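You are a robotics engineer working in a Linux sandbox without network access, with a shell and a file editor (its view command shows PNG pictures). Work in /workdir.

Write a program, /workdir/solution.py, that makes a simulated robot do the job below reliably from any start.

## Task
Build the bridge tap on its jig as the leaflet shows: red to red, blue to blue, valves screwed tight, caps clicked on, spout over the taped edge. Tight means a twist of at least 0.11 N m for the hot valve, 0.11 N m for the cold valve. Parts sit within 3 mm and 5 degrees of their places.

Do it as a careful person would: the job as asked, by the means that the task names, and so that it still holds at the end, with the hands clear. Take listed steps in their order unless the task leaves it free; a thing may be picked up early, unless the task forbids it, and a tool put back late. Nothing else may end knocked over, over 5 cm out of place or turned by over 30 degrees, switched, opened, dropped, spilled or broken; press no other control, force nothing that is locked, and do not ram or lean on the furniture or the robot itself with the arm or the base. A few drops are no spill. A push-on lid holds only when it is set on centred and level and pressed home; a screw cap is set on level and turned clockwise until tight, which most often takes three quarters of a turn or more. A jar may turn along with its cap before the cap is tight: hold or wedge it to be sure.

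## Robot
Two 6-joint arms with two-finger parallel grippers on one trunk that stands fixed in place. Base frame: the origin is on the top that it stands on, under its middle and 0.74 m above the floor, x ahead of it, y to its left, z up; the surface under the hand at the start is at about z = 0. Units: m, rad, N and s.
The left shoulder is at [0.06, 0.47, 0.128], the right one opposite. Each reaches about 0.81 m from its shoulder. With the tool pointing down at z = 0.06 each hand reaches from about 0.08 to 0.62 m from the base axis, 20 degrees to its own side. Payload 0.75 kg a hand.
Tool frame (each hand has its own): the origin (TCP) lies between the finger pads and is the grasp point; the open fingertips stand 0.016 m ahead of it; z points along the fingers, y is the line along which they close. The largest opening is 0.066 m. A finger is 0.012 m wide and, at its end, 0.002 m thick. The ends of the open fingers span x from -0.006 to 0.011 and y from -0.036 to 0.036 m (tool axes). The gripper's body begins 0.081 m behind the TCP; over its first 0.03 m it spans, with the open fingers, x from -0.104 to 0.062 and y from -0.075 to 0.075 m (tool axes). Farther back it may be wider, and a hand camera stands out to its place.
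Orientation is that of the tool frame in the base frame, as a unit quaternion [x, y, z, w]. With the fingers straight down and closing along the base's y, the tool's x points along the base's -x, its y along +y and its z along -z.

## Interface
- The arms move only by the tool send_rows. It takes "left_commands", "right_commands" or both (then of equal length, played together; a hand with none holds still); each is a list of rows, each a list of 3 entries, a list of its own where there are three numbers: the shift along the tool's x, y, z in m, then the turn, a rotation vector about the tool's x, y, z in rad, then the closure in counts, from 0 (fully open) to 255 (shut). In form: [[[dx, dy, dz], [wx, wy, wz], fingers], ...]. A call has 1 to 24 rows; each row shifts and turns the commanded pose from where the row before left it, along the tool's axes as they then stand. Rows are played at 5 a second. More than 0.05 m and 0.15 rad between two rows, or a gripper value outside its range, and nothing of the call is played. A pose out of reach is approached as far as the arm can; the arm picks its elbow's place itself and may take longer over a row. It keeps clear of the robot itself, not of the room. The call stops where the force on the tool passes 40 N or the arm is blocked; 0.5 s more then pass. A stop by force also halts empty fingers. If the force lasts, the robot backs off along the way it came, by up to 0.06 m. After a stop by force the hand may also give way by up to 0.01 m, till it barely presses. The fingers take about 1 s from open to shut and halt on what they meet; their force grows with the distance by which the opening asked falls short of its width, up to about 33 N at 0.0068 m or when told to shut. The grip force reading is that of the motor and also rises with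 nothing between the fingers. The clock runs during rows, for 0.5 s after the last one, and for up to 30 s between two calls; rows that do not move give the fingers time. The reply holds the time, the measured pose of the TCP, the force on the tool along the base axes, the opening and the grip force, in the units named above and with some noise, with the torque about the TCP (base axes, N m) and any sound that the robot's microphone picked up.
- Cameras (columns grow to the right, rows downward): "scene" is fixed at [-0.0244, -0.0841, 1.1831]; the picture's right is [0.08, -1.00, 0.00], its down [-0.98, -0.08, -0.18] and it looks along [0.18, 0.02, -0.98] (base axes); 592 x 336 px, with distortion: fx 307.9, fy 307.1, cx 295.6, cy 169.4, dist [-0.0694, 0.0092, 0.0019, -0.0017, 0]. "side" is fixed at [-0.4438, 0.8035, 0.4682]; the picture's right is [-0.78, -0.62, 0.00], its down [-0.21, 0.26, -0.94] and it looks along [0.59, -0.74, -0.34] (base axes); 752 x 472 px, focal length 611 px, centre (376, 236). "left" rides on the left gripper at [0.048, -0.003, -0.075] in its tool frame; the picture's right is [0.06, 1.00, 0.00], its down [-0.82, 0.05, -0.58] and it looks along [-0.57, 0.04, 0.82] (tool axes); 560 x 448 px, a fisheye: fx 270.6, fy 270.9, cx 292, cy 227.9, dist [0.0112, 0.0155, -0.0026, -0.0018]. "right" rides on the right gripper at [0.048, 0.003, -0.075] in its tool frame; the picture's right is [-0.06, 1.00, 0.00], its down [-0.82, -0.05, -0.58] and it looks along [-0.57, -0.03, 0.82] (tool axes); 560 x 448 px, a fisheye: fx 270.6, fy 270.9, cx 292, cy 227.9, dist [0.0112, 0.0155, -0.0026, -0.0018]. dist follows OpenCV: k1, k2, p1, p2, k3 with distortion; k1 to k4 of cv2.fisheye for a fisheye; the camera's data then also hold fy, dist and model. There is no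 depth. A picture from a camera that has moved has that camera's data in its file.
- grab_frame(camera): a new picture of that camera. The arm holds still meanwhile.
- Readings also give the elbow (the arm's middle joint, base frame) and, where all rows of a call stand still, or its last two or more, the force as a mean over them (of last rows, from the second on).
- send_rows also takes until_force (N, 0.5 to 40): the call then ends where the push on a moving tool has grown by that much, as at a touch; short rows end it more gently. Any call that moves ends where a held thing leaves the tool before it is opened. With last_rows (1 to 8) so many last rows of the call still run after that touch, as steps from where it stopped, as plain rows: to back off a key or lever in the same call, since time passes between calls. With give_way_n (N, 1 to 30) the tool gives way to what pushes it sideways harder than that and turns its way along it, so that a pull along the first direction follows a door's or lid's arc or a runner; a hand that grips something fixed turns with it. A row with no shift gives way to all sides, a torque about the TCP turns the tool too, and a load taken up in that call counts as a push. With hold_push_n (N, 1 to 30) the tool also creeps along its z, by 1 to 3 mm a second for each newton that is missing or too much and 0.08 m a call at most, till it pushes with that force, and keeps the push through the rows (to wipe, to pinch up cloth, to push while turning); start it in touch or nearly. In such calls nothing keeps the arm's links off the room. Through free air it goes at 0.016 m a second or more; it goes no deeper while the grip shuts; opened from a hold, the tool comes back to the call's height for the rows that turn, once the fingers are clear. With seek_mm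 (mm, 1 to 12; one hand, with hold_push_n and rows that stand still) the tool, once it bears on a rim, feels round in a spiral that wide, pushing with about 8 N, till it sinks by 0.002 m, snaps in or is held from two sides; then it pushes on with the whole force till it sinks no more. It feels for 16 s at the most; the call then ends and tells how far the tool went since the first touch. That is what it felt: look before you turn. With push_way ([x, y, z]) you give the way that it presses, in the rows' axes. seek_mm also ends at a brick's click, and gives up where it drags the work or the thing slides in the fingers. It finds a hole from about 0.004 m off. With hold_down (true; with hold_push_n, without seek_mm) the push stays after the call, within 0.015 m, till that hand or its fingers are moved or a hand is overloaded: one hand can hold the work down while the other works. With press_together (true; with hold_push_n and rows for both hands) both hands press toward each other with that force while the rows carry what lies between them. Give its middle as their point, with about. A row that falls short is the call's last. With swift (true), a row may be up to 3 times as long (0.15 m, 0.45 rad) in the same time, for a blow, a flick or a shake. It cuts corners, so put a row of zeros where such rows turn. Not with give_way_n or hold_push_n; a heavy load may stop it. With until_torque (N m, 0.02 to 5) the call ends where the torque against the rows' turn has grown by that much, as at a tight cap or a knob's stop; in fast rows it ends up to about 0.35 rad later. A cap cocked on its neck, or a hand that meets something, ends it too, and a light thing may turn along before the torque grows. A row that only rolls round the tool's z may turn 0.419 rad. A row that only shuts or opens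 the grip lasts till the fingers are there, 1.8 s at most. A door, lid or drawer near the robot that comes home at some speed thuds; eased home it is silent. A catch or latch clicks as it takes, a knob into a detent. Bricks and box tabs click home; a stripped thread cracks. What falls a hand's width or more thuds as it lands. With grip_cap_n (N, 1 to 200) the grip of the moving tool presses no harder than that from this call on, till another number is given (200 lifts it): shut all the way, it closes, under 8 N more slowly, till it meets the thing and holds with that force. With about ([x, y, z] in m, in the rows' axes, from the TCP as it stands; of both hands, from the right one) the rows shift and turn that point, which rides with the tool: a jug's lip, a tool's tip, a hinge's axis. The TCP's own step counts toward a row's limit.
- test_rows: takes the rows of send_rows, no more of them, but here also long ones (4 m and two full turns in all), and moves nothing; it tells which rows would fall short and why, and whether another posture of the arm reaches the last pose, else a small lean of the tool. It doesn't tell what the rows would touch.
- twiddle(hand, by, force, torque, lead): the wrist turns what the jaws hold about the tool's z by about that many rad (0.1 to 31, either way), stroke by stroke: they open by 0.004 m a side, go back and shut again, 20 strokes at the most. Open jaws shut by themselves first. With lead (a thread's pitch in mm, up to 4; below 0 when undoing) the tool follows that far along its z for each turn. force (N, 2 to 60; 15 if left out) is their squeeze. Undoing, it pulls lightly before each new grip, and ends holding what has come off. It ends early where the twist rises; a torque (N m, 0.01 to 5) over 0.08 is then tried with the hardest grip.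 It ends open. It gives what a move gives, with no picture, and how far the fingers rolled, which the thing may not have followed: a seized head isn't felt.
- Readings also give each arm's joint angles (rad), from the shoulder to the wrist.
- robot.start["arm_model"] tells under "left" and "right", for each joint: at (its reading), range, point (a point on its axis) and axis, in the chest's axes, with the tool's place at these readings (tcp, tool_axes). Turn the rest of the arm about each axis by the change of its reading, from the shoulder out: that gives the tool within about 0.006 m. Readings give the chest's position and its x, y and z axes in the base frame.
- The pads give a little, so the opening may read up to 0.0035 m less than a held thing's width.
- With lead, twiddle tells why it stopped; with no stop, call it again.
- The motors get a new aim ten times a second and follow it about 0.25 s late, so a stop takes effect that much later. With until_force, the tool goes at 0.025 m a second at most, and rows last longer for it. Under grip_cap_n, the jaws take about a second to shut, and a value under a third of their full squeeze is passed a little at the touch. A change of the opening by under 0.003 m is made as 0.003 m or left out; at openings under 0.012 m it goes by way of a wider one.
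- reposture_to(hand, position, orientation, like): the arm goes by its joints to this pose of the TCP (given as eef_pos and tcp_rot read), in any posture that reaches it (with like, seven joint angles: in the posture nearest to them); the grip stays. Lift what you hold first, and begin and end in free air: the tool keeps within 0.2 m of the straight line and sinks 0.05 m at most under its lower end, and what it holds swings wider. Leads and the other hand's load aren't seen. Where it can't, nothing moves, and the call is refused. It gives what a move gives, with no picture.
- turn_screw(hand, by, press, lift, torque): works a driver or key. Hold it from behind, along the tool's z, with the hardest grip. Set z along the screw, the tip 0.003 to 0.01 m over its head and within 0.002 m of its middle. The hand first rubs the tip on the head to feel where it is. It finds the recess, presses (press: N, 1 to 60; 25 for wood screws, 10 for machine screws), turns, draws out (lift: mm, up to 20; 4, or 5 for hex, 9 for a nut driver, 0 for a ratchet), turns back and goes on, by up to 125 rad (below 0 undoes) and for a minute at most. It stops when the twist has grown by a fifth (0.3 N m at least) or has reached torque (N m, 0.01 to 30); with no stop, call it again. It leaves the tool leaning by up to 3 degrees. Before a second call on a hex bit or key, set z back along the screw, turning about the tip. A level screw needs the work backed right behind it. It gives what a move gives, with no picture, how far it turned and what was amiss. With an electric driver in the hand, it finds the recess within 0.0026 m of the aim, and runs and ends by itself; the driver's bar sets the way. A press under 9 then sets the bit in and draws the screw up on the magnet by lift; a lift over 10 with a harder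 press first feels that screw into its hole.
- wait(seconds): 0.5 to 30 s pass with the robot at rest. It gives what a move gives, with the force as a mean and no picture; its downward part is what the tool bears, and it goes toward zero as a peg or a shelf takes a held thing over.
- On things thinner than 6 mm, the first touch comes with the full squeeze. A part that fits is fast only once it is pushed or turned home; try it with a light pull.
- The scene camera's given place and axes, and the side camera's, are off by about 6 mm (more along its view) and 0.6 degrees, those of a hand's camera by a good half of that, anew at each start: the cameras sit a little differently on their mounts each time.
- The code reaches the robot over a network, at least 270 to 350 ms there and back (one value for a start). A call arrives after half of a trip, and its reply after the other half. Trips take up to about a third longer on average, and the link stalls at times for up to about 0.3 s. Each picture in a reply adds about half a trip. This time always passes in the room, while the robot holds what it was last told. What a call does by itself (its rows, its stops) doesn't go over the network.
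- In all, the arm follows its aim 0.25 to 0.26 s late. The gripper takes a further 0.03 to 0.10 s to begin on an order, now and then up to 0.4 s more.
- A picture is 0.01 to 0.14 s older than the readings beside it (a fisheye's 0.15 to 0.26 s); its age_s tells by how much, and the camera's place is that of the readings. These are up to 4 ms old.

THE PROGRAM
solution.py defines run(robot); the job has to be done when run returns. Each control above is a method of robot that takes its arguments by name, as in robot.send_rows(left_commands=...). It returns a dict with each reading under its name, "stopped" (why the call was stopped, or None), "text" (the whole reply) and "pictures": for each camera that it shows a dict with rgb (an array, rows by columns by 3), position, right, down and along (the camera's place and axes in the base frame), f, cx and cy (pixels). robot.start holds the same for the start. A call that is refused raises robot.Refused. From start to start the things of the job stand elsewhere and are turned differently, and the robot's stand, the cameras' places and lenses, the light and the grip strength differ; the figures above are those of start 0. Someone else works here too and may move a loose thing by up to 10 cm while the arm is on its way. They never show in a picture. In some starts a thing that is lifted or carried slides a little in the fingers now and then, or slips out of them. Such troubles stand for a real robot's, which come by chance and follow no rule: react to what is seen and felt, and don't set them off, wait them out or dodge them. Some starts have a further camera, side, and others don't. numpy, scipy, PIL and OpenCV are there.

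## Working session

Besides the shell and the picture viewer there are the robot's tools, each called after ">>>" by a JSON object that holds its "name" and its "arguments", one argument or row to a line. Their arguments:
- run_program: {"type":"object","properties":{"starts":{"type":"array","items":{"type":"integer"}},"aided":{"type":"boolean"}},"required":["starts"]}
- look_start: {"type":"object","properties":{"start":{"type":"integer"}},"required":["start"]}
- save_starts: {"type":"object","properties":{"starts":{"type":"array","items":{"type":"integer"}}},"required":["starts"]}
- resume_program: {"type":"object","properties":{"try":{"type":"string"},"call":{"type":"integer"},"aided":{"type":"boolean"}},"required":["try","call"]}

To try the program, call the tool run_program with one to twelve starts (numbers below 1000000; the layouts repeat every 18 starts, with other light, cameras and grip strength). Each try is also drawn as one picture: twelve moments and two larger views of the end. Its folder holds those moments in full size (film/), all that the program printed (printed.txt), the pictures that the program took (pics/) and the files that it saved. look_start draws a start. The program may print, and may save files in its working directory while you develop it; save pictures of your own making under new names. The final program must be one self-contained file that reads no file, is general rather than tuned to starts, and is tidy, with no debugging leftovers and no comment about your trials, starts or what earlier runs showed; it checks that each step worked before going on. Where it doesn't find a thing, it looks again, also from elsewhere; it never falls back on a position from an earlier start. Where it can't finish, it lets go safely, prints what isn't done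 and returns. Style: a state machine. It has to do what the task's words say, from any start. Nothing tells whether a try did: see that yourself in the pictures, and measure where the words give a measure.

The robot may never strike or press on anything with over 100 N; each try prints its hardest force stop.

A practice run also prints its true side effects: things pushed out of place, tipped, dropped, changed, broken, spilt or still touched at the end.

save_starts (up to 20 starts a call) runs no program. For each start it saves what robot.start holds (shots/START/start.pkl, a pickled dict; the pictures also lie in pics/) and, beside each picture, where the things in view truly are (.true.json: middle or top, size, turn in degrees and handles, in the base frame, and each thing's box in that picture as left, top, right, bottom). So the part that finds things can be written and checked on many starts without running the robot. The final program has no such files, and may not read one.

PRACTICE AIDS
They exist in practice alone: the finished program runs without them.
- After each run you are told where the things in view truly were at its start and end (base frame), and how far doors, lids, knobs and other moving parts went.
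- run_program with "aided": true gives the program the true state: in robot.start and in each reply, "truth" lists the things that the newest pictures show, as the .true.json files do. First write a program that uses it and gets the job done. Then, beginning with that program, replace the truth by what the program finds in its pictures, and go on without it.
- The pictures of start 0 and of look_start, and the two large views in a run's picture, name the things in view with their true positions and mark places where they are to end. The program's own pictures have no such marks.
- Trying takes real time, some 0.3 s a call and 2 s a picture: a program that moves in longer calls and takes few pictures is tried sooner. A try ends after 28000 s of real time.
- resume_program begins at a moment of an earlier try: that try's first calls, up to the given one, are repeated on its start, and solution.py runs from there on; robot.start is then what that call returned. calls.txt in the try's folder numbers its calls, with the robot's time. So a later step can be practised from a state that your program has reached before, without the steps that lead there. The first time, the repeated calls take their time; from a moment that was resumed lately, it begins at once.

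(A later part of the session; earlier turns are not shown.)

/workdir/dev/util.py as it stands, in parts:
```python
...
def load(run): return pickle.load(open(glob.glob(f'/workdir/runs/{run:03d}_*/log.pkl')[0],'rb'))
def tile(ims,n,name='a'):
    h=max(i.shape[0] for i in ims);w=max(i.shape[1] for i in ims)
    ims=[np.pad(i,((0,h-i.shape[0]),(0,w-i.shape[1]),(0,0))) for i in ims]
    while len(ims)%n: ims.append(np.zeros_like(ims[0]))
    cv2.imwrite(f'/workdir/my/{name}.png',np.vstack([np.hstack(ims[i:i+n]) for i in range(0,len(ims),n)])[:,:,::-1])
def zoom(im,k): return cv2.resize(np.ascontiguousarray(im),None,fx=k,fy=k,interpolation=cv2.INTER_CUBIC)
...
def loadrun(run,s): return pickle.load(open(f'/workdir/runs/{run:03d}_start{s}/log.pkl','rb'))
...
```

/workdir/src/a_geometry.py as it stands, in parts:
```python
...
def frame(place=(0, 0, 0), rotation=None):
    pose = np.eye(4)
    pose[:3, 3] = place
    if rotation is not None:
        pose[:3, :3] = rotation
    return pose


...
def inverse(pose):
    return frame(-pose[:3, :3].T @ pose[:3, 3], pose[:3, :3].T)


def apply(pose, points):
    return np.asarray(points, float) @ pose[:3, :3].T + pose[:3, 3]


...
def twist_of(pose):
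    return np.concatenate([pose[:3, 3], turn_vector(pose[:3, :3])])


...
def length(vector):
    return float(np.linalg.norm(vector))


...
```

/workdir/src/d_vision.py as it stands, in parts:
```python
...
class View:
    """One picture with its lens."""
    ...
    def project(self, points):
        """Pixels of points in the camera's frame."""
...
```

```bash
cd /workdir; cat src/f_hand.py src/g_calibration.py; cat dev/devlog.py dev/exp_common.py dev/exp1.py dev/mk.sh
```

```text
# ---------------------------------------------------------------- one hand: calibration, moving, looking

JOINT_PLAY = np.array([4.5, 18.0, 11.0, 4.5, 7.5, 4.5]) * 1e-3
ERROR_SPREAD = np.array([8, 8, 8, 60, 35, 40, 3, 3, 5, 5, 5, 5, 1.5, 1.5, 2, 4, 4, 1]) * 1e-3
STILL = [[0.0, 0.0, 0.0], [0.0, 0.0, 0.0]]


class Trouble(Exception):
    """A step did not go as planned."""


class Hand:
    """An arm with its gripper and camera. Poses given to it and taken from it are true ones, in the base frame.

    The errors are six joint offsets, a twist of the camera on its mount and a twist of the arm's foot.
    The lead is how far each motor's aim lies ahead of its joint, within the play that friction leaves."""

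    def __init__(self, robot, side):
        self.robot, self.side, self.reply = robot, side, robot.start
        self.linkage = Linkage(robot.start["arm_model"][side], np.array(robot.start["chest position"]))
        self.joints = self.linkage.solve(self.read_pose())
        self.given_mount = inverse(self.read_pose()) @ View(robot.start["pictures"][side]).told
        self.errors = np.zeros(18)
        self.lead = np.zeros(6)
        self.closure = 0
        self.load = np.zeros((0, 4))

    def read(self, name):
        return np.array(self.reply[f"{self.side}_{name}"], float)

    def read_pose(self):
        return frame(self.read("eef_pos"), Rotation.from_quat(self.read("tcp_rot")).as_matrix())

    def foot(self, errors):
        return frame(self.linkage.shoulder) @ nudge(errors[12:]) @ frame(-self.linkage.shoulder)

    def pose_at(self, joints, errors=None):
        errors = self.errors if errors is None else errors
        return self.foot(errors) @ self.linkage.forward(joints + errors[:6])

    def camera_at(self, joints, errors):
        return self.pose_at(joints, errors) @ self.given_mount @ nudge(errors[6:12])

    def joints_for(self, pose):
        return self.linkage.solve(inverse(self.foot(self.errors)) @ pose) - self.errors[:6]

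    @property
    def pose(self):
        return self.pose_at(self.joints)

    @property
    def mount(self):
        return self.given_mount @ nudge(self.errors[6:12])

    @property
    def opening(self):
        return float(self.read("grip_width"))

    def balls(self, joints, opening=None, load=None):
        """Balls that fill the arm, the hand and its load, for rows of joint angles."""
        elbow, wrist, place, axes = self.linkage.links(np.atleast_2d(joints) + self.errors[:6])
        local = np.vstack([hand_balls(self.opening if opening is None else opening), self.load if load is None else load])
        arm = [elbow + share * (wrist - elbow) for share in np.linspace(0, 1, 7)]
        arm += [elbow + share * (self.linkage.shoulder - elbow) for share in (0.2, 0.4, 0.6)]
        centres = np.concatenate([local[:, :3] @ axes.transpose(0, 2, 1) + place[:, None], np.stack(arm, 1)], 1)
        radii = np.concatenate([local[:, 3], np.full(len(arm), 0.036)])
        return np.concatenate([apply(self.foot(self.errors), centres), np.tile(radii[:, None], (len(place), 1, 1))], 2)

    def note(self, joints, aim):
        self.joints = joints
        self.lead = np.clip(aim - joints, -JOINT_PLAY, JOINT_PLAY)

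    def call(self, control, aim=None, **arguments):
        """Uses one of the robot's controls and takes in the readings; gives the reason of a stop, or None."""
        aim = self.joints + self.lead if aim is None else aim
        self.reply = getattr(self.robot, control)(**arguments)
        joints = self.linkage.solve(self.read_pose())
        self.note(joints, joints if self.reply["stopped"] else aim)
        return self.reply["stopped"]

    def send(self, rows, aim=None, **options):
        return self.call("send_rows", aim, **{f"{self.side}_commands": [[*row, self.closure] for row in rows]}, **options)

    def follow(self, path, rest=1, **options):
        """Plays joint angles, one set a row, each motor aiming ahead by its play; then eases the aim off."""
        aims, lead, last = [self.joints + self.lead], self.lead, self.joints
        for joints in path:
            share = np.minimum(np.abs(joints - last) / (0.12 * JOINT_PLAY), 1) ** 2
            lead, last = lead + share * (np.sign(joints - last) * JOINT_PLAY - lead), joints
            aims.append(joints + lead)
        aims += [aims[-1]] * rest + [last + 0.6 * lead] * (rest > 0)
        steps = [aims[0]]
        for aim in aims[1:]:
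            step = twist_of(inverse(self.linkage.forward(steps[-1])) @ self.linkage.forward(aim))
            count = int(max(length(step[:3]) / 0.044, length(step[3:]) / 0.14)) + 1
            steps += list(np.linspace(steps[-1], aim, count + 1)[1:])
        poses = [self.linkage.forward(aim) for aim in steps]
        rows = [twist_of(inverse(a) @ b).reshape(2, 3).tolist() for a, b in zip(poses, poses[1:])]
        for chunk in np.array_split(np.arange(len(rows)), (len(rows) + 23) // 24):
            stop = self.send([rows[i] for i in chunk], steps[chunk[-1] + 1], **options)
            if stop:
                return stop
        return None

    def line(self, start, goal, step):
        """Joint angles along a straight line of the tool."""
        way = twist_of(inverse(start) @ goal)
        count = int(max(length(way[:3]) / step, length(way[3:]) / min(5 * step, 0.12))) + 1
        return np.array([self.joints_for(start @ nudge(way * (i + 1) / count)) for i in range(count)])

    def glide(self, goal, step=0.02, **options):
        path = self.line(self.pose, goal, step)
        if joint_margin(path[-1]) < -0.06 or np.abs(np.diff(np.vstack([self.joints, path]), axis=0)).max() > 0.8:
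            raise Trouble(f"the {self.side} arm cannot go straight to its goal")
        return self.follow(path, **options)

    def settle(self, goal, sideways=0.5 * MM, upright=1.5 * MM, point=(0, 0, 0), tries=4):
        """Corrects what friction has left, till a point of the tool is that close to where the goal has it."""
        for _ in range(tries):
            miss = apply(goal, point) - apply(self.pose, point)
            askew = length(twist_of(inverse(goal) @ self.pose)[3:])
            if length(miss[:2]) < sideways and abs(miss[2]) < upright and askew < 0.8 * DEG:
                return True
            self.glide(goal, 0.01)
        return False

    def set_opening(self, width, **options):
        self.closure = int(np.clip(round(255 * (1 - width / FULL_OPENING)), 0, 255))
        return self.send([STILL], **options)

    def look(self):
        """A new picture of the hand's camera, with the fingers' roots blanked out."""
        view = View(self.robot.grab_frame(camera=self.side)["pictures"][self.side])
        self.note(self.linkage.solve(view.told @ inverse(self.given_mount)), self.joints + self.lead)
        view.joints, view.opening, view.pose = self.joints, self.opening, self.pose @ self.mount
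        view.screens = [(finger_shape(self.opening + FINGER_SHADE), inverse(self.mount))]
        blank = np.zeros(view.usable.shape, np.uint8)
        for sign in (1, -1):
            corners = np.array([(x, sign * (y + self.opening / MM / 2), z) for x, z in FINGER_ROOT for y in (2, 17, 32, 50)])
            pixels = view.project(apply(inverse(self.mount), corners * MM))
            cv2.fillConvexPoly(blank, cv2.convexHull(np.rint(pixels).astype(np.int32)), 1)
        view.usable &= blank == 0
        return view


FINGER_SHADE = -0.4 * MM
FINGER_ROOT = [(21, -37), (28, -42), (31, -52), (25, -70), (-25, -48), (-25, -70)]


# ---------------------------------------------------------------- calibration on the jig

def root_of(information):
    values, vectors = np.linalg.eigh(information)
    return (vectors * np.sqrt(np.maximum(values, 0))).T


def loosened(information, slack):
    """An information matrix with some covariance added."""
    return np.linalg.inv(np.linalg.inv(information + np.linalg.inv(spread(100, 30))) + slack)


class Calibration:
    """Finds the jig's place and each arm's errors from the pictures in which the jig and the fingers were fitted."""

    def __init__(self, hands, jig):
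        self.hands, self.first_guess, self.jig = hands, jig, jig
        self.sightings = {hand: [] for hand in hands}
        self.mounts = {hand: [] for hand in hands}
        self.values = np.zeros(3 + 18 * len(hands))
        self.spreads = np.concatenate([[0.015, 0.015, 0.05]] + [ERROR_SPREAD] * len(hands))

    def add_fingers(self, hand, view):
        shape, guess = finger_shape(view.opening), inverse(hand.mount)
        moves = [shift(x * MM, y * MM, z * MM) for x in (-4, 0, 4) for y in (-4, 0, 4) for z in range(-12, 13, 4)]
        start = max((hit for move in moves for hit in slide_shape(view, shape, move @ guess, 6)), key=lambda hit: hit[0])[1]
        doubt = carry(hand.mount) @ spread(5, 0.3) @ carry(hand.mount).T
        fit = fit_shape(view, shape, guess, doubt, start, (6, 4, 3, 2, 1.5))
        if fit.score > 0.7:
            self.mounts[hand].append((inverse(fit.pose), root_of(loosened(fit.information, spread(0.5, 0.3)))))

    def add_jig(self, hand, view, shape):
        guess = inverse(view.pose) @ self.jig
        rolls, depths, radius = ((-9, -6, -3, 0, 3, 6, 9), (-24, -12, 0, 12, 24), 60) if len(self.sightings[hand]) < 2 \
            else ((-2, 0, 2), (-10, 0, 10), 30)
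        hits = [hit for roll in rolls for depth in depths
                for hit in slide_shape(view, shape, about_z(roll * DEG) @ shift(z=depth * MM) @ guess, radius, 1, view.screens)]
        fits = [fit_shape(view, shape, start, spread(30, 5), None, (9, 7, 5, 4, 3, 2, 1.5), view.screens)
                for _, start in sorted(hits, key=lambda hit: -hit[0])[:3]]
        fit = max(fits, key=lambda fit: fit.score, default=Fit(guess))
        if fit.score > 0.68 and fit.count > 90:
            self.sightings[hand].append((view.joints, fit.pose, root_of(loosened(fit.information, spread(0.3, 0.08)))))
            self.solve()
        return fit

    def residuals(self, hand, place, errors):
        jig = shift(place[0], place[1]) @ self.first_guess @ about_z(place[2])
        rows = [root @ twist_of(inverse(hand.camera_at(joints, errors) @ seen) @ jig)
                for joints, seen, root in self.sightings[hand]]
        rows += [root @ twist_of(mount @ inverse(hand.given_mount @ nudge(errors[6:12]))) for mount, root in self.mounts[hand]]
        return np.array(rows).reshape(-1, 6)

    def solve(self):
        for _ in range(3):
            matrix, vector = np.diag(self.spreads ** -2), -self.values / self.spreads ** 2
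            for k, hand in enumerate(self.hands):
                index = np.r_[0:3, 3 + 18 * k:21 + 18 * k]
                values = self.values[index]
                rows = self.residuals(hand, values[:3], values[3:])
                slopes = np.stack([(self.residuals(hand, v[:3], v[3:]) - rows).ravel() / 1e-6
                                   for v in values + 1e-6 * np.eye(21)], 1)
                misfit = np.square(rows).sum(1)
                weights = np.repeat(1 / (1 + misfit / (20 + 3 * np.median(misfit))), 6) if len(rows) else np.zeros(0)
                matrix[np.ix_(index, index)] += (slopes.T * weights) @ slopes
                vector[index] -= (slopes.T * weights) @ rows.ravel()
            self.values = self.values + np.linalg.solve(matrix, vector)
        self.jig = shift(*self.values[:2]) @ self.first_guess @ about_z(self.values[2])
        for k, hand in enumerate(self.hands):
            hand.errors = self.values[3 + 18 * k:21 + 18 * k].copy()


import pickle, time, zlib
np.set_printoptions(precision=2, suppress=True, linewidth=200)
LOG = []
class Spy:
    def __init__(self, robot):
        self._r = robot; self.start = robot.start; self.Refused = robot.Refused; self.truth = robot.start.get('truth'); self.n = 0; self.t = 0
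    def __getattr__(self, name):
        def f(**kw):
            r = getattr(self._r, name)(**kw); self.n += 1; self.t = r.get('time', self.t)
            if r.get('truth'): self.truth = r['truth']
            if name == 'grab_frame':
                p = dict(r['pictures'][kw['camera']]); p['png'] = cv2.imencode('.png', p.pop('rgb'))[1].tobytes()
                LOG.append(dict(n=self.n, kind='pic', cam=kw['camera'], pic=p, truth=r.get('truth')))
            else:
                LOG.append(dict(n=self.n, kind=name, kw=kw, r={k: v for k, v in r.items() if k not in ('pictures', 'truth')}))
            return r
        return f
_look = Hand.look
def _spy_look(self):
    v = _look(self); LOG[-1].update(pose=v.pose.copy(), joints=v.joints, opening=v.opening, mount=self.mount, errors=self.errors.copy()); v.entry = LOG[-1]; return v
Hand.look = _spy_look
def dump(**extra):
    pickle.dump(dict(log=LOG, **extra), open('log.pkl', 'wb'))
def tool_pose(place, yaw, tilt=0.0, roll=0.0):
    return frame(place) @ about_z(yaw) @ about_y(-tilt) @ FINGERS_DOWN @ about_z(roll)
def jgo(hand, goal, **kw):
    q = hand.joints_for(goal) if np.ndim(goal) == 2 else goal
    if joint_margin(q) < 0: print('unreachable', hand.side, q); return 'unreachable'
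    n = int(np.abs((q - hand.joints) * [5, 5, 4, 1.2, 1.2, 1.1]).max() / 0.17) + 1
    s = hand.follow(np.linspace(hand.joints, q, n + 1)[1:], **kw)
    if s: print('STOP', s)
    return s
def az(hand, p): return np.arctan2(p[1] - hand.linkage.shoulder[1], p[0] - 0.06)
def park(hand):
    p = hand.pose[:3, 3]
    if p[2] < 0.27: hand.glide(shift(0.15 * (0.06 - p[0]), 0.15 * (hand.linkage.shoulder[1] - p[1]), 0.28 - p[2]) @ hand.pose, 0.04, rest=0)
    jgo(hand, tool_pose((0.28, np.sign(hand.linkage.shoulder[1]) * 0.52, 0.3), 0), rest=0)
def setup(robot):
    L, R = Hand(robot, 'left'), Hand(robot, 'right')
    park(L); park(R)
    v = View(robot.grab_frame(camera='scene')['pictures']['scene'])
    hits = [h for yaw in np.arange(-12, 13, 3) * DEG for h in slide_shape(v, JIG, inverse(v.pose) @ shift(0.31, 0.02) @ about_z(yaw), 55)]
    X = max(hits, key=lambda h: h[0])[1]; W = v.pose @ fit_shape(v, JIG, X, spread([30, 30, 10], [1, 1, 5])).pose
    cal = Calibration([L, R], shift(W[0, 3], W[1, 3]) @ about_z(heading(W)))
    for hand in (L, R):
        sg = np.sign(hand.linkage.shoulder[1]); view = View(robot.start['pictures'][hand.side]); view.opening = 0.066
        cal.add_fingers(hand, view); cal.solve()
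        for (x, y, z, yaw, tilt, roll) in [(-0.03, 0.12, 0.26, -60, 10, 0), (0.02, 0.17, 0.25, -60, 10, -65), (-0.08, 0.06, 0.25, -60, 15, -100), (-0.05, 0.0, 0.2, -20, 35, 0), (0.03, 0.03, 0.2, -70, 40, -10), (0.0, 0.07, 0.2, -100, 30, 20), (0.02, 0.12, 0.25, -70, 0, 50), (-0.1, 0.15, 0.25, -50, -5, 0)]:
            if jgo(hand, tool_pose(apply(cal.jig, (x, sg * y, z)), sg * yaw * DEG, tilt * DEG, sg * roll * DEG)): continue
            view = hand.look(); f = cal.add_jig(hand, view, JIG)
            print(hand.side, 'jig %.2f %d' % (f.score, f.count), 'pre-err', twist_of(inverse(view.pose) @ cal.jig @ inverse(f.pose)) * [1e3, 1e3, 1e3, 57, 57, 57])
        print(hand.errors * 1e3, cal.jig[:3, 3] * 1e3, heading(cal.jig) / DEG)
        park(hand)
    return L, R, cal
def truth(robot, name): return [t for t in robot.truth if t['name'] == name]
def run(robot):
    robot = Spy(robot); L, R, cal = setup(robot); print('time', robot.t, robot.n)
    T = robot.start['truth']
    def near(hand, c, name, dist, tilt, dyaw):
        goal = tool_pose(c, az(hand, c) + dyaw, tilt); n = goal[:3, :3] @ hand.mount[:3, 2]
        goal[:3, 3] += -n * dist + [0, 0, 0.012]
        up = goal.copy(); up[2, 3] = max(up[2, 3], 0.16)
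        if joint_margin(hand.joints_for(goal)) < 0 or joint_margin(hand.joints_for(up)) < 0: return
        p = hand.pose; 
        if p[2, 3] < 0.15: hand.glide(shift(z=0.16 - p[2, 3]) @ p, 0.04, rest=0)
        jgo(hand, up, rest=0); hand.glide(goal, 0.03); e = [(hand.pose[:3, 3] - goal[:3, 3]) * 1e3]
        for i in range(2): hand.glide(goal); e.append((hand.pose[:3, 3] - goal[:3, 3]) * 1e3)
        v = hand.look(); v.entry['tag'] = name; print(name, *e, (hand.pose[:3, 3] - goal[:3, 3]) * 1e3, twist_of(inverse(goal) @ hand.pose)[3:] / DEG)
    for hand in (L, R):
        for t in T:
            c = np.array(t['centre'])
            if (c[1] > 0.0) != (hand is L) or max(t['size']) > 0.07 or np.hypot(c[0], c[1]) < 0.13 or c[0] > 0.45 or c[1] < -0.3: continue
            for tilt, dyaw in ((0, 0), (0.55, 0.5), (-0.4, -0.5)): near(hand, c, t['name'], 0.025, tilt, dyaw)
        park(hand)
    dump(jig=cal.jig)
#!/bin/bash
# usage: mk.sh exp.py
cd /workdir; cat src/[a-z]_*.py dev/devlog.py dev/exp_common.py dev/$1 > solution.py; python3 -m py_compile solution.py
```

```bash
cd /workdir; cat dev/lib.py dev/util.py; head -c 6000 runs/006_start11/printed.txt; echo; head -c 3000 runs/006_start13/printed.txt
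```

```text
import glob as _g
for _f in sorted(_g.glob('/workdir/src/[a-z]_*.py')):
    exec(compile(open(_f).read(),_f,'exec'),globals())
from util import *
import time
np.set_printoptions(precision=3,suppress=True,linewidth=200)
def overlay(view,items,k=3,box=None,gamma=0.8,pad=14):
    cs=[Contour(view,it[0],it[1],it[2] if len(it)>2 else ()) for it in items]
    if box is None:
        a=np.vstack([c.pixels for c in cs]+[np.zeros((0,2))])
        if not len(a): a=np.array([[280,200.]])
        box=[*(a.min(0)-pad).clip(0).astype(int),*(a.max(0)+pad).astype(int)]
    x0,y0,x1,y1=box
    im=zoom((255*(view.rgb[y0:y1,x0:x1]/255.)**gamma).astype(np.uint8),k)
    for c in cs:
        for p in c.pixels:
            q=((p-[x0,y0]+0.5)*k-0.5)
            cv2.circle(im,(int(round(q[0])),int(round(q[1]))),1 if k>2 else 0,(0,255,0),-1)
    return im
def dark_mask(v):
    g=cv2.GaussianBlur(v.rgb,(0,0),1.5).astype(float);m=(g.max(2)<85)&(g.max(2)-g.min(2)<22)
    m=cv2.morphologyEx(m.astype(np.uint8),cv2.MORPH_OPEN,np.ones((7,7),np.uint8))
    n,lab=cv2.connectedComponents(m);keep=np.unique(lab[-60:][m[-60:]>0])
    m=np.isin(lab,keep)
    v.usable&=cv2.dilate(m.astype(np.uint8),np.ones((7,7),np.uint8))==0
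def refine_dims(build,D,obs,free,iters=4,reach=2.0,prior=2.0,verbose=True):
    """obs: list of dict(view,pose,doubt,guess[,screens]); joint Gauss-Newton with poses eliminated"""
    D=np.array(D,float);D0=D.copy()
    for it in range(iters):
        S=build(D);Sd=[]
        for j in free:
            E=D.copy();E[j]+=0.002;Sd.append(build(E))
        H=np.eye(len(free))/prior**2;g=-(D-D0)[free]/prior**2;sc=[]
        for o in obs:
            v=o['view'];f=fit_shape(v,S,o['guess'],o['doubt'],start=o['pose'],reaches=(reach,1.5),screens=o.get('screens',()));o['pose']=X=f.pose;o['fit']=f;sc.append(f.score)
            eye=inverse(X)[:3,3];rows=S.edges(eye);c=Contour(v,S,X,o.get('screens',()))
            if len(c.points)<12: continue
            idx=[np.abs(rows[:,:3]-p).sum(1).argmin() for p in c.points]
            off,lev=c.nearest_edges(v,reach);seen=apply(X,c.points)
            slope=np.stack([((v.project(seen+1e-5*a)-c.pixels)*c.normals).sum(1)/1e-5 for a in X[:3,:3].T],1)
            Jp=np.hstack([slope,np.cross(c.points,slope)]);Jd=[]
            for s2 in Sd:
                r2=s2.edges(eye)
                Jd.append(((r2[idx,:3]-c.points)*slope).sum(1)/0.002 if len(r2)==len(rows) else np.zeros(len(idx)))
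            Jd=np.array(Jd).T
            w=c.weights*lev/(1+(off/(0.5*reach))**2)**2
            P=np.linalg.inv(o['doubt']);st=twist_of(inverse(o['guess'])@X)
            A=(Jp.T*w)@Jp+P;B=(Jp.T*w)@Jd;gp=(Jp.T*w)@off-P@st
            H+=(Jd.T*w)@Jd-B.T@np.linalg.solve(A,B);g+=(Jd.T*w)@off-B.T@np.linalg.solve(A,gp)
        D[free]+=1.4*np.linalg.solve(H,g)
        if verbose and (it in(0,iters-2,iters-1)): print(np.round(D,2).tolist(),'score %.3f'%np.mean(sc))
    if verbose: print(' sd',np.round(np.sqrt(np.diag(np.linalg.inv(H))),2).tolist())
    return D
import cv2,numpy as np,pickle,glob
def load(run): return pickle.load(open(glob.glob(f'/workdir/runs/{run:03d}_*/log.pkl')[0],'rb'))
def tile(ims,n,name='a'):
    h=max(i.shape[0] for i in ims);w=max(i.shape[1] for i in ims)
    ims=[np.pad(i,((0,h-i.shape[0]),(0,w-i.shape[1]),(0,0))) for i in ims]
    while len(ims)%n: ims.append(np.zeros_like(ims[0]))
    cv2.imwrite(f'/workdir/my/{name}.png',np.vstack([np.hstack(ims[i:i+n]) for i in range(0,len(ims),n)])[:,:,::-1])
def zoom(im,k): return cv2.resize(np.ascontiguousarray(im),None,fx=k,fy=k,interpolation=cv2.INTER_CUBIC)
def project(pic,P,pos=None,R=None):
    if pos is None: pos=np.array(pic['position']);R=np.array([pic['right'],pic['down'],pic['along']]).T
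    c=(np.atleast_2d(P)-pos)@R
    m=pic.get('model');fy=pic.get('fy',pic['f'])
    if m=='fisheye':
        r=np.hypot(c[:,0],c[:,1]);t=np.arctan2(r,c[:,2]);k=pic['dist'];t2=t*t
        s=t*(1+t2*(k[0]+t2*(k[1]+t2*(k[2]+t2*k[3]))))/np.maximum(r,1e-9);x,y=c[:,0]*s,c[:,1]*s
    else:
        x,y=c[:,0]/c[:,2],c[:,1]/c[:,2]
        if m=='radial':
            k1,k2,p1,p2,k3=pic['dist'];r2=x*x+y*y;g=1+r2*(k1+r2*(k2+r2*k3))
            x,y=x*g+2*p1*x*y+p2*(r2+2*x*x),y*g+p1*(r2+2*y*y)+2*p2*x*y
    return np.stack([pic['f']*x+pic['cx'],fy*y+pic['cy']],1)
def loadrun(run,s): return pickle.load(open(f'/workdir/runs/{run:03d}_start{s}/log.pkl','rb'))
def plane_view(pic,O,ex,ey,w,h,res,pos=None,R=None,grid=0.01):
    a,b=np.meshgrid((np.arange(w)-w/2)*res,(np.arange(h)-h/2)*res)
    P=np.array(O)+a.reshape(-1,1)*np.array(ex)+b.reshape(-1,1)*np.array(ey)
    u=project(pic,P,pos,R).reshape(h,w,2).astype(np.float32)
    im=cv2.remap(pic['rgb'],u[...,0],u[...,1],cv2.INTER_CUBIC)
    if grid:
        for k in range(-40,41):
            x=int(round(w/2+k*grid/res));y=int(round(h/2+k*grid/res));c=(0,255,0) if k%5==0 else (0,120,255)
            if 0<=x<w: im[::(2 if k%5==0 else 6),x]=c
            if 0<=y<h: im[y,::(2 if k%5==0 else 6)]=c
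    return im
left jig 0.85 367 pre-err [ 3.6  -0.86  5.04 -0.84  0.78  2.16]
left jig 0.89 370 pre-err [-0.34 -0.47 -1.59 -0.43 -0.03  0.16]
left jig 0.92 408 pre-err [ 2.93 -0.15  0.11 -0.15  0.14 -0.26]
left jig 0.92 296 pre-err [ 0.23 -0.57 -0.25 -0.21 -0.03 -0.02]
left jig 0.93 173 pre-err [-0.13 -0.25 -0.17 -0.1  -0.12  0.14]
left jig 0.89 287 pre-err [-0.01 -0.6   0.27 -0.05 -0.   -0.02]
left jig 0.87 366 pre-err [ 0.35 -1.27  0.91 -0.18 -0.02 -0.13]
left jig 0.90 428 pre-err [ 0.41 -0.25  1.01 -0.08 -0.05 -0.01]
[  2.72   1.64   3.61 -32.64 -15.35 -10.39  -1.18  -1.82   1.18  -2.01  -3.36  -0.04  -0.13  -0.09  -2.37   1.06  -4.62  -0.04] [345.87   4.36   0.  ] 0.4293051900741122
right jig 0.88 320 pre-err [-1.1   1.33  5.74 -1.27  0.17 -1.7 ]
right jig 0.91 368 pre-err [ 1.44 -1.57 -2.24 -0.17 -0.35  0.  ]
right jig 0.94 407 pre-err [ 1.4   0.83  1.04 -0.02 -0.27 -0.12]
right jig 0.92 291 pre-err [-0.85 -0.02  0.11 -0.1  -0.04  0.27]
right jig 0.90 170 pre-err [-1.17 -1.06  0.91 -0.1   0.39  0.25]
right jig 0.90 272 pre-err [ 0.32 -1.54 -0.17 -0.27 -0.08  0.05]
right jig 0.89 379 pre-err [ 0.19 -1.28  0.08 -0.19 -0.03  0.  ]
right jig 0.93 429 pre-err [-0.12 -0.59 -0.16 -0.01 -0.01  0.04]
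[  3.72  -0.15  -1.93 -12.73 -15.93 -15.84   0.99   0.49   2.09  -3.72  -0.69   2.78   0.18   1.08  -2.52   0.09  -0.6    0.06] [342.26   0.99   0.  ] -0.0015121032666744099
time 110.3 45
valve shroud [-2.67  2.08 -5.34] [-0.17  1.59 -2.34] [ 0.49  0.14 -2.5 ] [ 0.28  0.83 -2.55] [-0.2   0.03  0.29]
valve shroud [ 1.57  0.74 -0.8 ] [-1.1  -0.1  -0.31] [ 1.28  0.44 -1.  ] [ 1.74  0.67 -1.  ] [-0.58 -0.01 -0.55]
valve shroud [-2.66  0.57 -2.33] [ 0.12 -1.37 -1.09] [-2.25  2.02 -1.86] [-2.06  3.18 -1.46] [0.6  0.67 0.3 ]
base flange [-1.8   0.46  0.83] [1.86 0.05 1.65] [-1.3   0.63 -0.55] [-1.49  0.98 -0.62] [-0.09  0.19 -0.04]
base flange [ 1.53  1.86 32.5 ] [ 1.8   1.93 31.79] [ 1.7   2.13 31.59] [ 1.83  2.59 31.4 ] [ 0.03 -0.68  0.3 ]
base flange [-0.97 -0.76  1.56] [ 0.   -0.96  0.26] [ 0.   -0.65  0.26] [-0.25  0.41  0.68] [ 0.23 -0.08  0.12]
valve shroud [ 0.8  -3.61 -5.24] [-0.11  2.23 -8.87] [-0.18  0.3  -4.13] [ 0.21  1.29 -3.91] [-0.09  0.15 -0.08]
valve shroud [-0.69 -0.7   1.26] [ 2.11 -1.44  2.39] [-0.33 -0.18 -0.66] [ 0.09  0.49 -0.65] [ 0.14 -0.12 -0.14]
valve shroud [-1.39 -0.08 -2.79] [-0.88  2.12 -1.98] [ 0.2  -0.71 -2.64] [ 0.97  0.95 -1.99] [ 0.06 -0.03  0.03]
bearing ring [ 0.36 -0.59  0.3 ] [-0.7   0.84 -0.13] [ 0.06 -0.29  0.1 ] [0.14 0.54 0.03] [ 0.05 -0.16  0.01]
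bearing ring [-0.83  0.74  0.99] [ 2.4  -0.11  2.73] [-0.22  0.34  1.09] [-0.37  0.73  0.76] [-0.   -0.18 -0.16]
bearing ring [-0.67 -0.03  0.04] [ 0.2  -1.91  1.32] [-0.09 -1.53  1.13] [ 0.32 -0.4   1.47] [-0.04 -0.15 -0.08]
cross handle [-0.35 -1.42 -3.39] [-0.36 -1.03 -2.97] [ 0.04 -0.71 -0.96] [-0.48 -0.1  -1.08] [0.39 0.37 0.16]
cross handle [-2.04 -0.57 -0.85] [0.86 1.45 0.6 ] [-1.62 -0.66 -1.13] [-2.72 -0.64 -0.76] [-0.25  0.14  0.04]
cross handle [1.1  1.71 0.65] [ 1.41  0.29 -0.46] [ 0.52 -0.18 -0.33] [ 0.73  0.37 -0.85] [ 0.34 -0.2  -0.23]
red index cap [ 1.43 -0.68  0.06] [-0.03  1.97  0.64] [-0.65  1.19  1.27] [-1.94  2.18  1.07] [-0.04 -0.41  0.02]
red index cap [ 0.2  -0.29 -0.27] [0.39 1.45 1.16] [-0.48 -1.2  -0.32] [-1.57 -0.95 -0.34] [-0.18  0.33 -0.1 ]
red index cap [-0.87 -0.91 -0.38] [-0.06 -0.32 -0.67] [-0.16 -0.42  0.12] [-0.11  0.85 -0.08] [0.25 0.15 0.01]
cold valve [-0.1   3.18 -3.75] [ 1.33 -1.32 -7.79] [-1.39 -0.42 -3.17] [-2.17  0.56 -3.21] [-0.06  0.48 -0.14]
cold valve [-0.7   0.46  1.52] [0.2  1.29 1.44] [0.19 1.34 0.81] [-0.88  1.5   1.21] [ 0.46  0.07 -0.52]
cold valve [ 2.43 -1.62 -1.17] [-0.28 -1.02 -2.39] [ 1.32 -0.61  0.73] [1.19 0.32 0.14] [0.41 0.1  0.09]
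blue index cap [ 2.43 -1.54  1.46] [0.1  1.46 1.88] [ 0.71 -1.73 -0.06] [-0.24 -0.49 -0.21] [ 0.36  0.4  -0.13]
blue index cap [-1.93  1.53  3.05] [ 0.08 -0.57  0.85] [-0.44  2.45  2.78] [-1.52  2.9   3.17] [ 0.25 -0.32 -0.56]
blue index cap [ 2.51 -0.    0.63] [ 0.3   0.91 -0.16] [ 1.52 -1.32 -0.29] [ 1.41 -0.26 -0.92] [0.16 0.27 0.56]

left jig 0.82 372 pre-err [-1.43 -1.32  0.92 -0.1  -0.29 -0.68]
left jig 0.88 373 pre-err [-0.99 -0.07 -0.62 -0.21  0.64 -0.55]
left jig 0.90 412 pre-err [ 0.96 -0.33 -0.12  0.02 -0.2   0.57]
left jig 0.91 315 pre-err [-1.   -1.5   0.02 -0.23  0.07 -0.02]
left jig 0.92 175 pre-err [ 0.82 -1.53 -0.5  -0.28 -0.14 -0.01]
left jig 0.89 298 pre-err [-0.75 -1.23 -0.6  -0.32  0.14  0.09]
left jig 0.86 361 pre-err [ 0.37 -1.3   0.23 -0.19 -0.04 -0.11]
left jig 0.88 418 pre-err [-0.3  -1.21  0.84 -0.17  0.08  0.02]
[-0.47  0.68  1.66 11.1   1.09 10.29 -0.12 -5.76 -1.21  0.18  1.81 -0.43 -0.07  0.16 -1.9  -1.42 -1.6   0.01] [337.87  -2.82   0.  ] -0.24344566596305858
right jig 0.86 385 pre-err [ 1.01 -1.24  3.43 -1.51  0.61 -1.43]
right jig 0.88 371 pre-err [ 0.01 -0.17  0.1  -0.3   0.06  0.05]
right jig 0.88 401 pre-err [-1.13  1.01  0.88  0.06  0.19  0.03]
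right jig 0.89 288 pre-err [-0.22  0.05 -0.85 -0.16  0.03  0.1 ]
right jig 0.88 172 pre-err [-0.16 -0.94 -0.64 -0.29  0.18  0.03]
right jig 0.88 291 pre-err [ 1.21 -0.62  0.19 -0.11 -0.14 -0.06]
right jig 0.84 357 pre-err [ 0.06 -1.84  0.88 -0.23 -0.02  0.01]
right jig 0.85 423 pre-err [ 0.07 -0.32  0.68 -0.07  0.01 -0.06]
[  5.52  -0.49   3.05  -6.78 -23.23 -19.75  -2.84   1.6   -1.54  -1.83   1.84   4.    -0.55  -0.45  -2.03   1.22  -2.03   0.09] [342.32  -0.04   0.  ] 0.22817144368113942
time 118.5 45
base flange [-2.51  2.   12.2 ] [-0.56  0.84  4.61] [ 2.09 -0.45  1.72] [ 2.74 -1.49  1.66] [-0.11 -0.45  0.08]
base flange [ 2.63  2.8  92.85] [ 2.73  2.9  92.45] [ 2.73  3.   92.25] [ 3.52  2.37 92.1 ] [-0.31 -0.6  -0.59]
base flange [-2.58  1.35  1.01] [ 0.45 -0.85  0.91] [-0.36  0.47  0.6 ] [ 0.48 -0.3   0.34] [-0.21  0.14  0.13]
valve shroud [ 1.74 -2.39  1.42] [1.12 0.29 0.63] [-0.39  0.59 -0.08] [ 0.34 -0.54 -0.28] [ 0.05  0.06 -0.37]
valve shroud [-0.23  0.58  1.02] [ 1.09 -1.12  1.22] [ 0.27 -0.03  0.33] [ 0.97 -0.43  0.46] [-0.02  0.07  0.21]
valve shroud [-1.14 -0.15  0.6 ] [-0.05  0.47  0.69] [-0.14 -0.45 -0.  ] [ 0.64 -1.63 -0.43] [ 0.11 -0.1   0.16]
base flange [-0.08 -1.05 -0.18] [ 0.51 -0.55 -0.08] [-1.2   0.65 -0.08] [-0.84 -1.   -0.35] [-0.09  0.41  0.38]
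base flange [ 0.06 -0.5   0.97] [-0.26 -1.    1.18] [0.34 0.41 0.48] [ 1.15 -0.82  0.6 ] [ 0.02 -0.02  0.42]
base flange [ -0.39  -4.99 101.34] [ -0.49  -4.99 100.64] [ -0.49  -4.79 100.34] [-0.13 -6.23 99.8 ] [ 0.15 -0.77  0.09]
valve shroud [-1.45  0.34  0.7 ] [ 1.08 -2.85  1.6 ] [-1.45  0.94 -1.7 ] [-0.82 -0.21 -1.71] [ 0.02  0.45 -0.09]
valve shroud [ 1.99 -1.29  6.37] [-1.88 -2.03  2.09] [-0.21  0.8   0.69] [0.61 0.04 0.52] [0.14 0.15 0.13]
valve shroud [-0.47 -0.87  3.55] [-0.07 -0.36  2.35] [0.22 0.03 1.16] [ 0.87 -1.68  0.7 ] [ 0.13  0.01 -0.11]
cross handle [-0.39 -0.21  4.61] [-0.49 -0.1   4.82] [-0.29 -0.1   4.72] [ 0.48 -0.54  4.72] [-0.01 -0.06 -0.43]
cross handle [ 1.25  0.61 17.67] [ 1.35  0.69 17.78] [ 1.94  0.94 18.13] [ 3.16  0.03 17.49] [ 0.71 -1.31 -0.35]
cross handle [-0.02  0.24  1.07] [0.48 0.74 0.69] [0.18 0.5
```

View /workdir/start0/pics/000_scene.png

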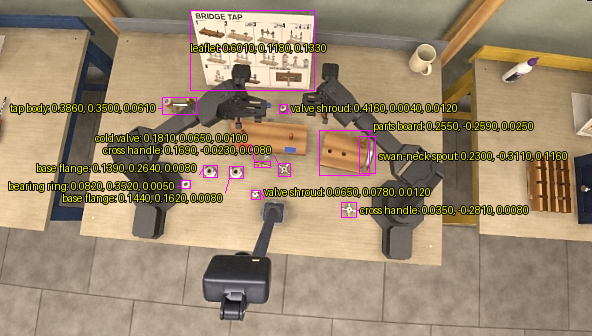

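View /workdir/start0/pics/000_side.png

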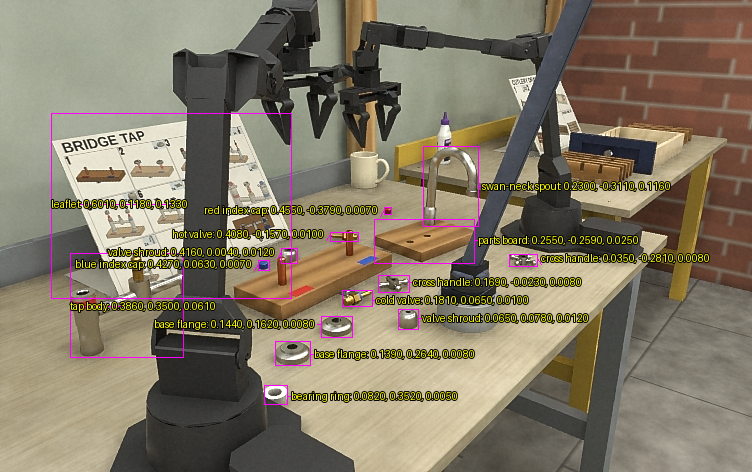

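```bash
cd /workdir/dev; cat > t1.py <<'E'
from lib import *
d=loadrun(6,11);L=[e for e in d['log'] if e['kind']=='pic' and 'tag' in e]
def V(e):
    p=dict(e['pic']);p['rgb']=cv2.imdecode(np.frombuffer(p['png'],np.uint8),1);v=View(p);v.pose=e['pose'];return v
ims=[]
for e in L:
    v=V(e);T=[t for t in e['truth'] if t['name']==e['tag']]
    c=min(T,key=lambda t:length(np.array(t['centre'])-e['pose'][:3,3]))['centre']
    u=v.project(apply(inverse(v.pose),c)).astype(int)
    r=85;x,y=np.clip(u[0],r,560-r),np.clip(u[1],r,448-r)
    ims.append(zoom(v.rgb[y-r:y+r,x-r:x+r],1.6))
tile(ims,6)
print(len(L))
E
python3 t1.py
```

```text
24
```

View /workdir/my/a.png

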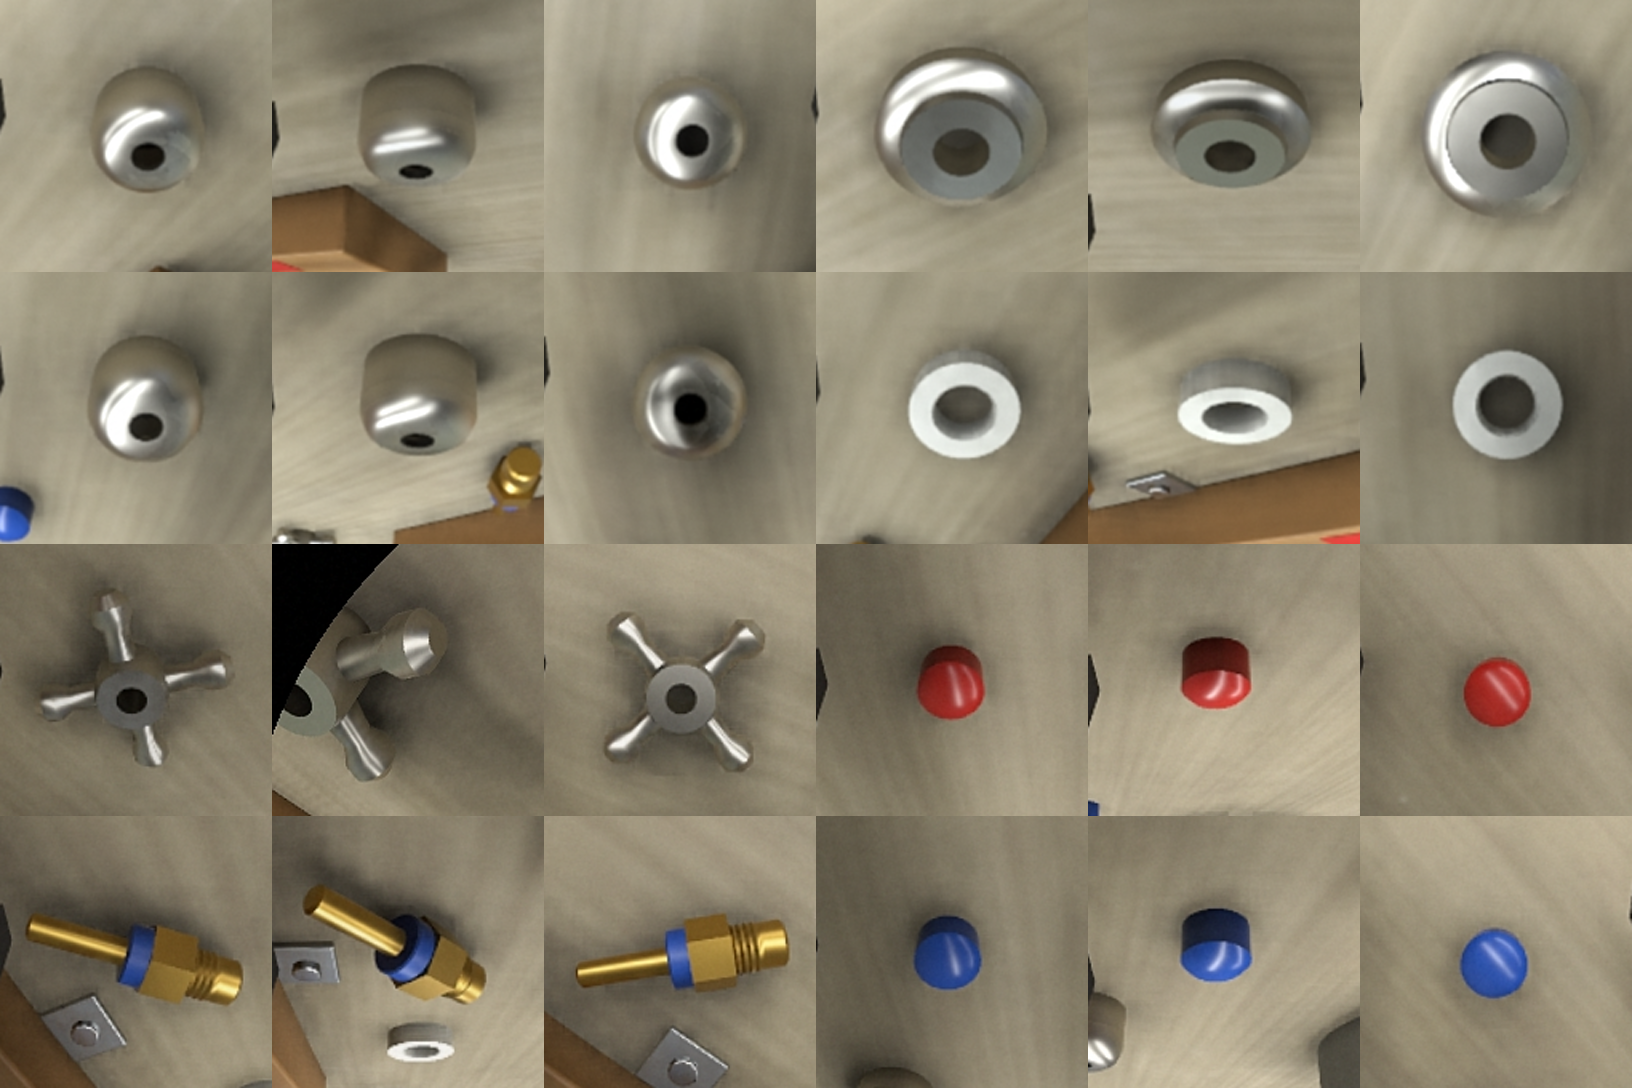

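```bash
cd /workdir/dev; cat > t2.py <<'E'
from lib import *
d=loadrun(3,0)
ims=[]
for i,e in enumerate(d):
    if 'pic' in e:
        im=e['pic']['rgb'].copy();cv2.putText(im,str(i),(10,30),0,1,(255,255,0),2);ims.append(zoom(im,0.55))
tile(ims,6);print(len(ims),d[0].keys())
E
python3 t2.py; ls ../my ../runs
```

```text
16 dict_keys(['h', 'rows', 'kw', 'r', 'cmd'])
../my:
a.png
b.png
scenes0.png
scenes1.png

../runs:
002_start0
003_start0
004_start1
004_start2
004_start4
005_start12
005_start16
005_start2
005_start5
006_start11
006_start13
```

View /workdir/my/a.png

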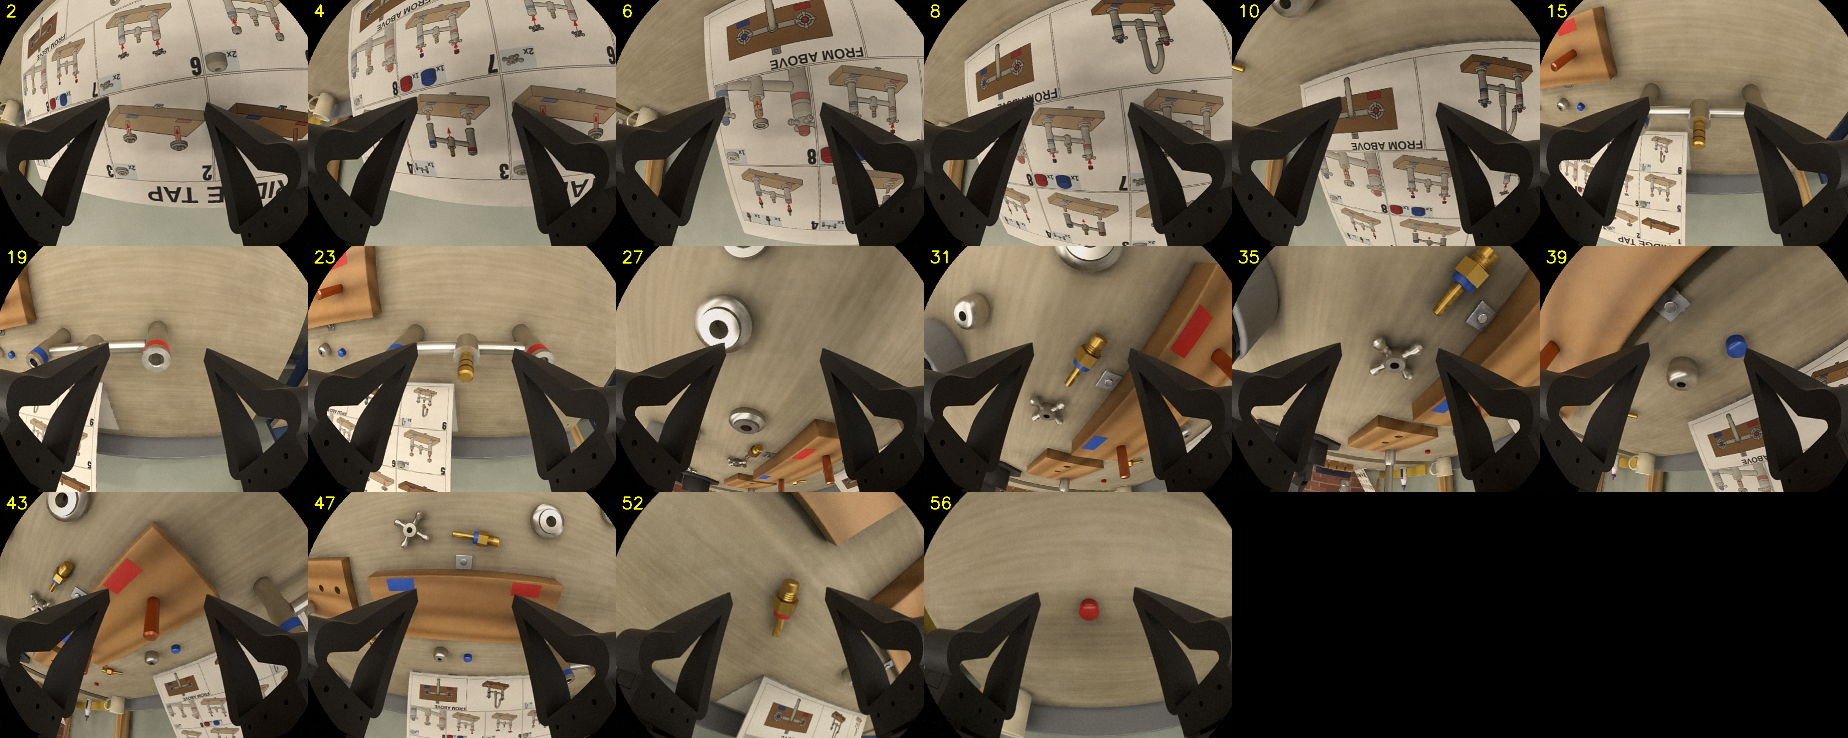

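```bash
cd /workdir/dev; cat > t3.py <<'E'
from lib import *
d=loadrun(6,11);log=d['log']
st=pickle.load(open('/workdir/shots/11/start.pkl','rb'))
def rp(r,s): return frame(r[s+'_eef_pos'],Rotation.from_quat(r[s+'_tcp_rot']).as_matrix())
def told(p): return frame(p['position'],Rotation.from_matrix(np.array([p['right'],p['down'],p['along']]).T).as_matrix())
for s in ('left','right'):
    M=[]
    for a,b in zip(log,log[1:]):
        if b['kind']=='pic' and b['cam']==s and a['kind']=='send_rows': M.append(twist_of(inverse(rp(a['r'],s))@told(b['pic'])))
    M=np.array(M)*1e3;print(s,M.mean(0),M.std(0),twist_of(inverse(rp(st,s))@told(st['pictures'][s]))*1e3)
print(log[50]['r']['text'] if 'r' in log[50] else log[51]['r']['text'])
print(log[-3].keys(), log[-5].get('pic',{}).keys())
E
python3 t3.py; cat ../runs/006_start11/calls.txt | sed -n 45,70p | cut -c1-200
```

```text
left [  47.954   -2.202  -74.854 -490.286 -461.82  1459.56 ] [0.627 0.33  0.202 0.911 0.864 0.753] [  47.3     -2.45   -74.829 -489.335 -461.617 1458.627]
right [  48.382    3.532  -73.582 -468.716 -498.227 1574.522] [0.455 0.465 0.302 0.892 0.762 1.08 ] [  48.884    2.702  -73.522 -469.696 -496.79  1574.524]
time: 126.5
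left_eef_pos: [0.2256, 0.2146, 0.1615]
left_tcp_rot: [0.464, 0.886, -0.01, -0.014]
left_contact_force: [-0.3, -0.4, -2.1]
left_wrist_torque: [-0.09, 0.0, -0.04]
left_grip_width: 0.066
left_gripper_force: 0.1
left_joint angles: [0.974, -0.143, 0.0, 1.958, 0.033, 1.342, 0.0]
left_elbow: [0.069, 0.4568, 0.4329]
right_eef_pos: [0.2706, -0.5207, 0.2999]
right_tcp_rot: [0.009, 1.0, 0.019, -0.012]
right_contact_force: [1.5, -0.4, -0.2]
right_wrist_torque: [0.0, -0.07, 0.01]
right_grip_width: 0.066
right_gripper_force: 0.0
right_joint angles: [-0.264, -0.419, 0.0, 1.744, 0.03, 1.852, -0.239]
right_elbow: [-0.0052, -0.452, 0.4261]
left joints allow a turn about the tool's z of: [2.967, -2.967]
chest position: [0.0001, 0.0, 0.1281]
chest axes: [[1.0, 0.0, 0.0], [0.0, 1.0, 0.0], [0.0, 0.0, 1.0]]
dict_keys(['n', 'kind', 'kw', 'r']) dict_keys([])
45 110.3 s send_rows
46 115.0 s send_rows
47 119.4 s send_rows
48 121.5 s send_rows
49 123.0 s send_rows
50 124.5 s send_rows
51 124.9 s grab_frame
52 126.5 s send_rows
53 129.1 s send_rows
54 131.4 s send_rows
55 132.9 s send_rows
56 134.4 s send_rows
57 134.7 s grab_frame
58 136.5 s send_rows
59 140.5 s send_rows
60 142.6 s send_rows
61 144.0 s send_rows
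62 145.4 s send_rows
63 145.7 s grab_frame
64 147.3 s send_rows
65 152.1 s send_rows
66 154.4 s send_rows
67 155.8 s send_rows
68 157.3 s send_rows
69 157.6 s grab_frame
70 159.4 s send_rows
```

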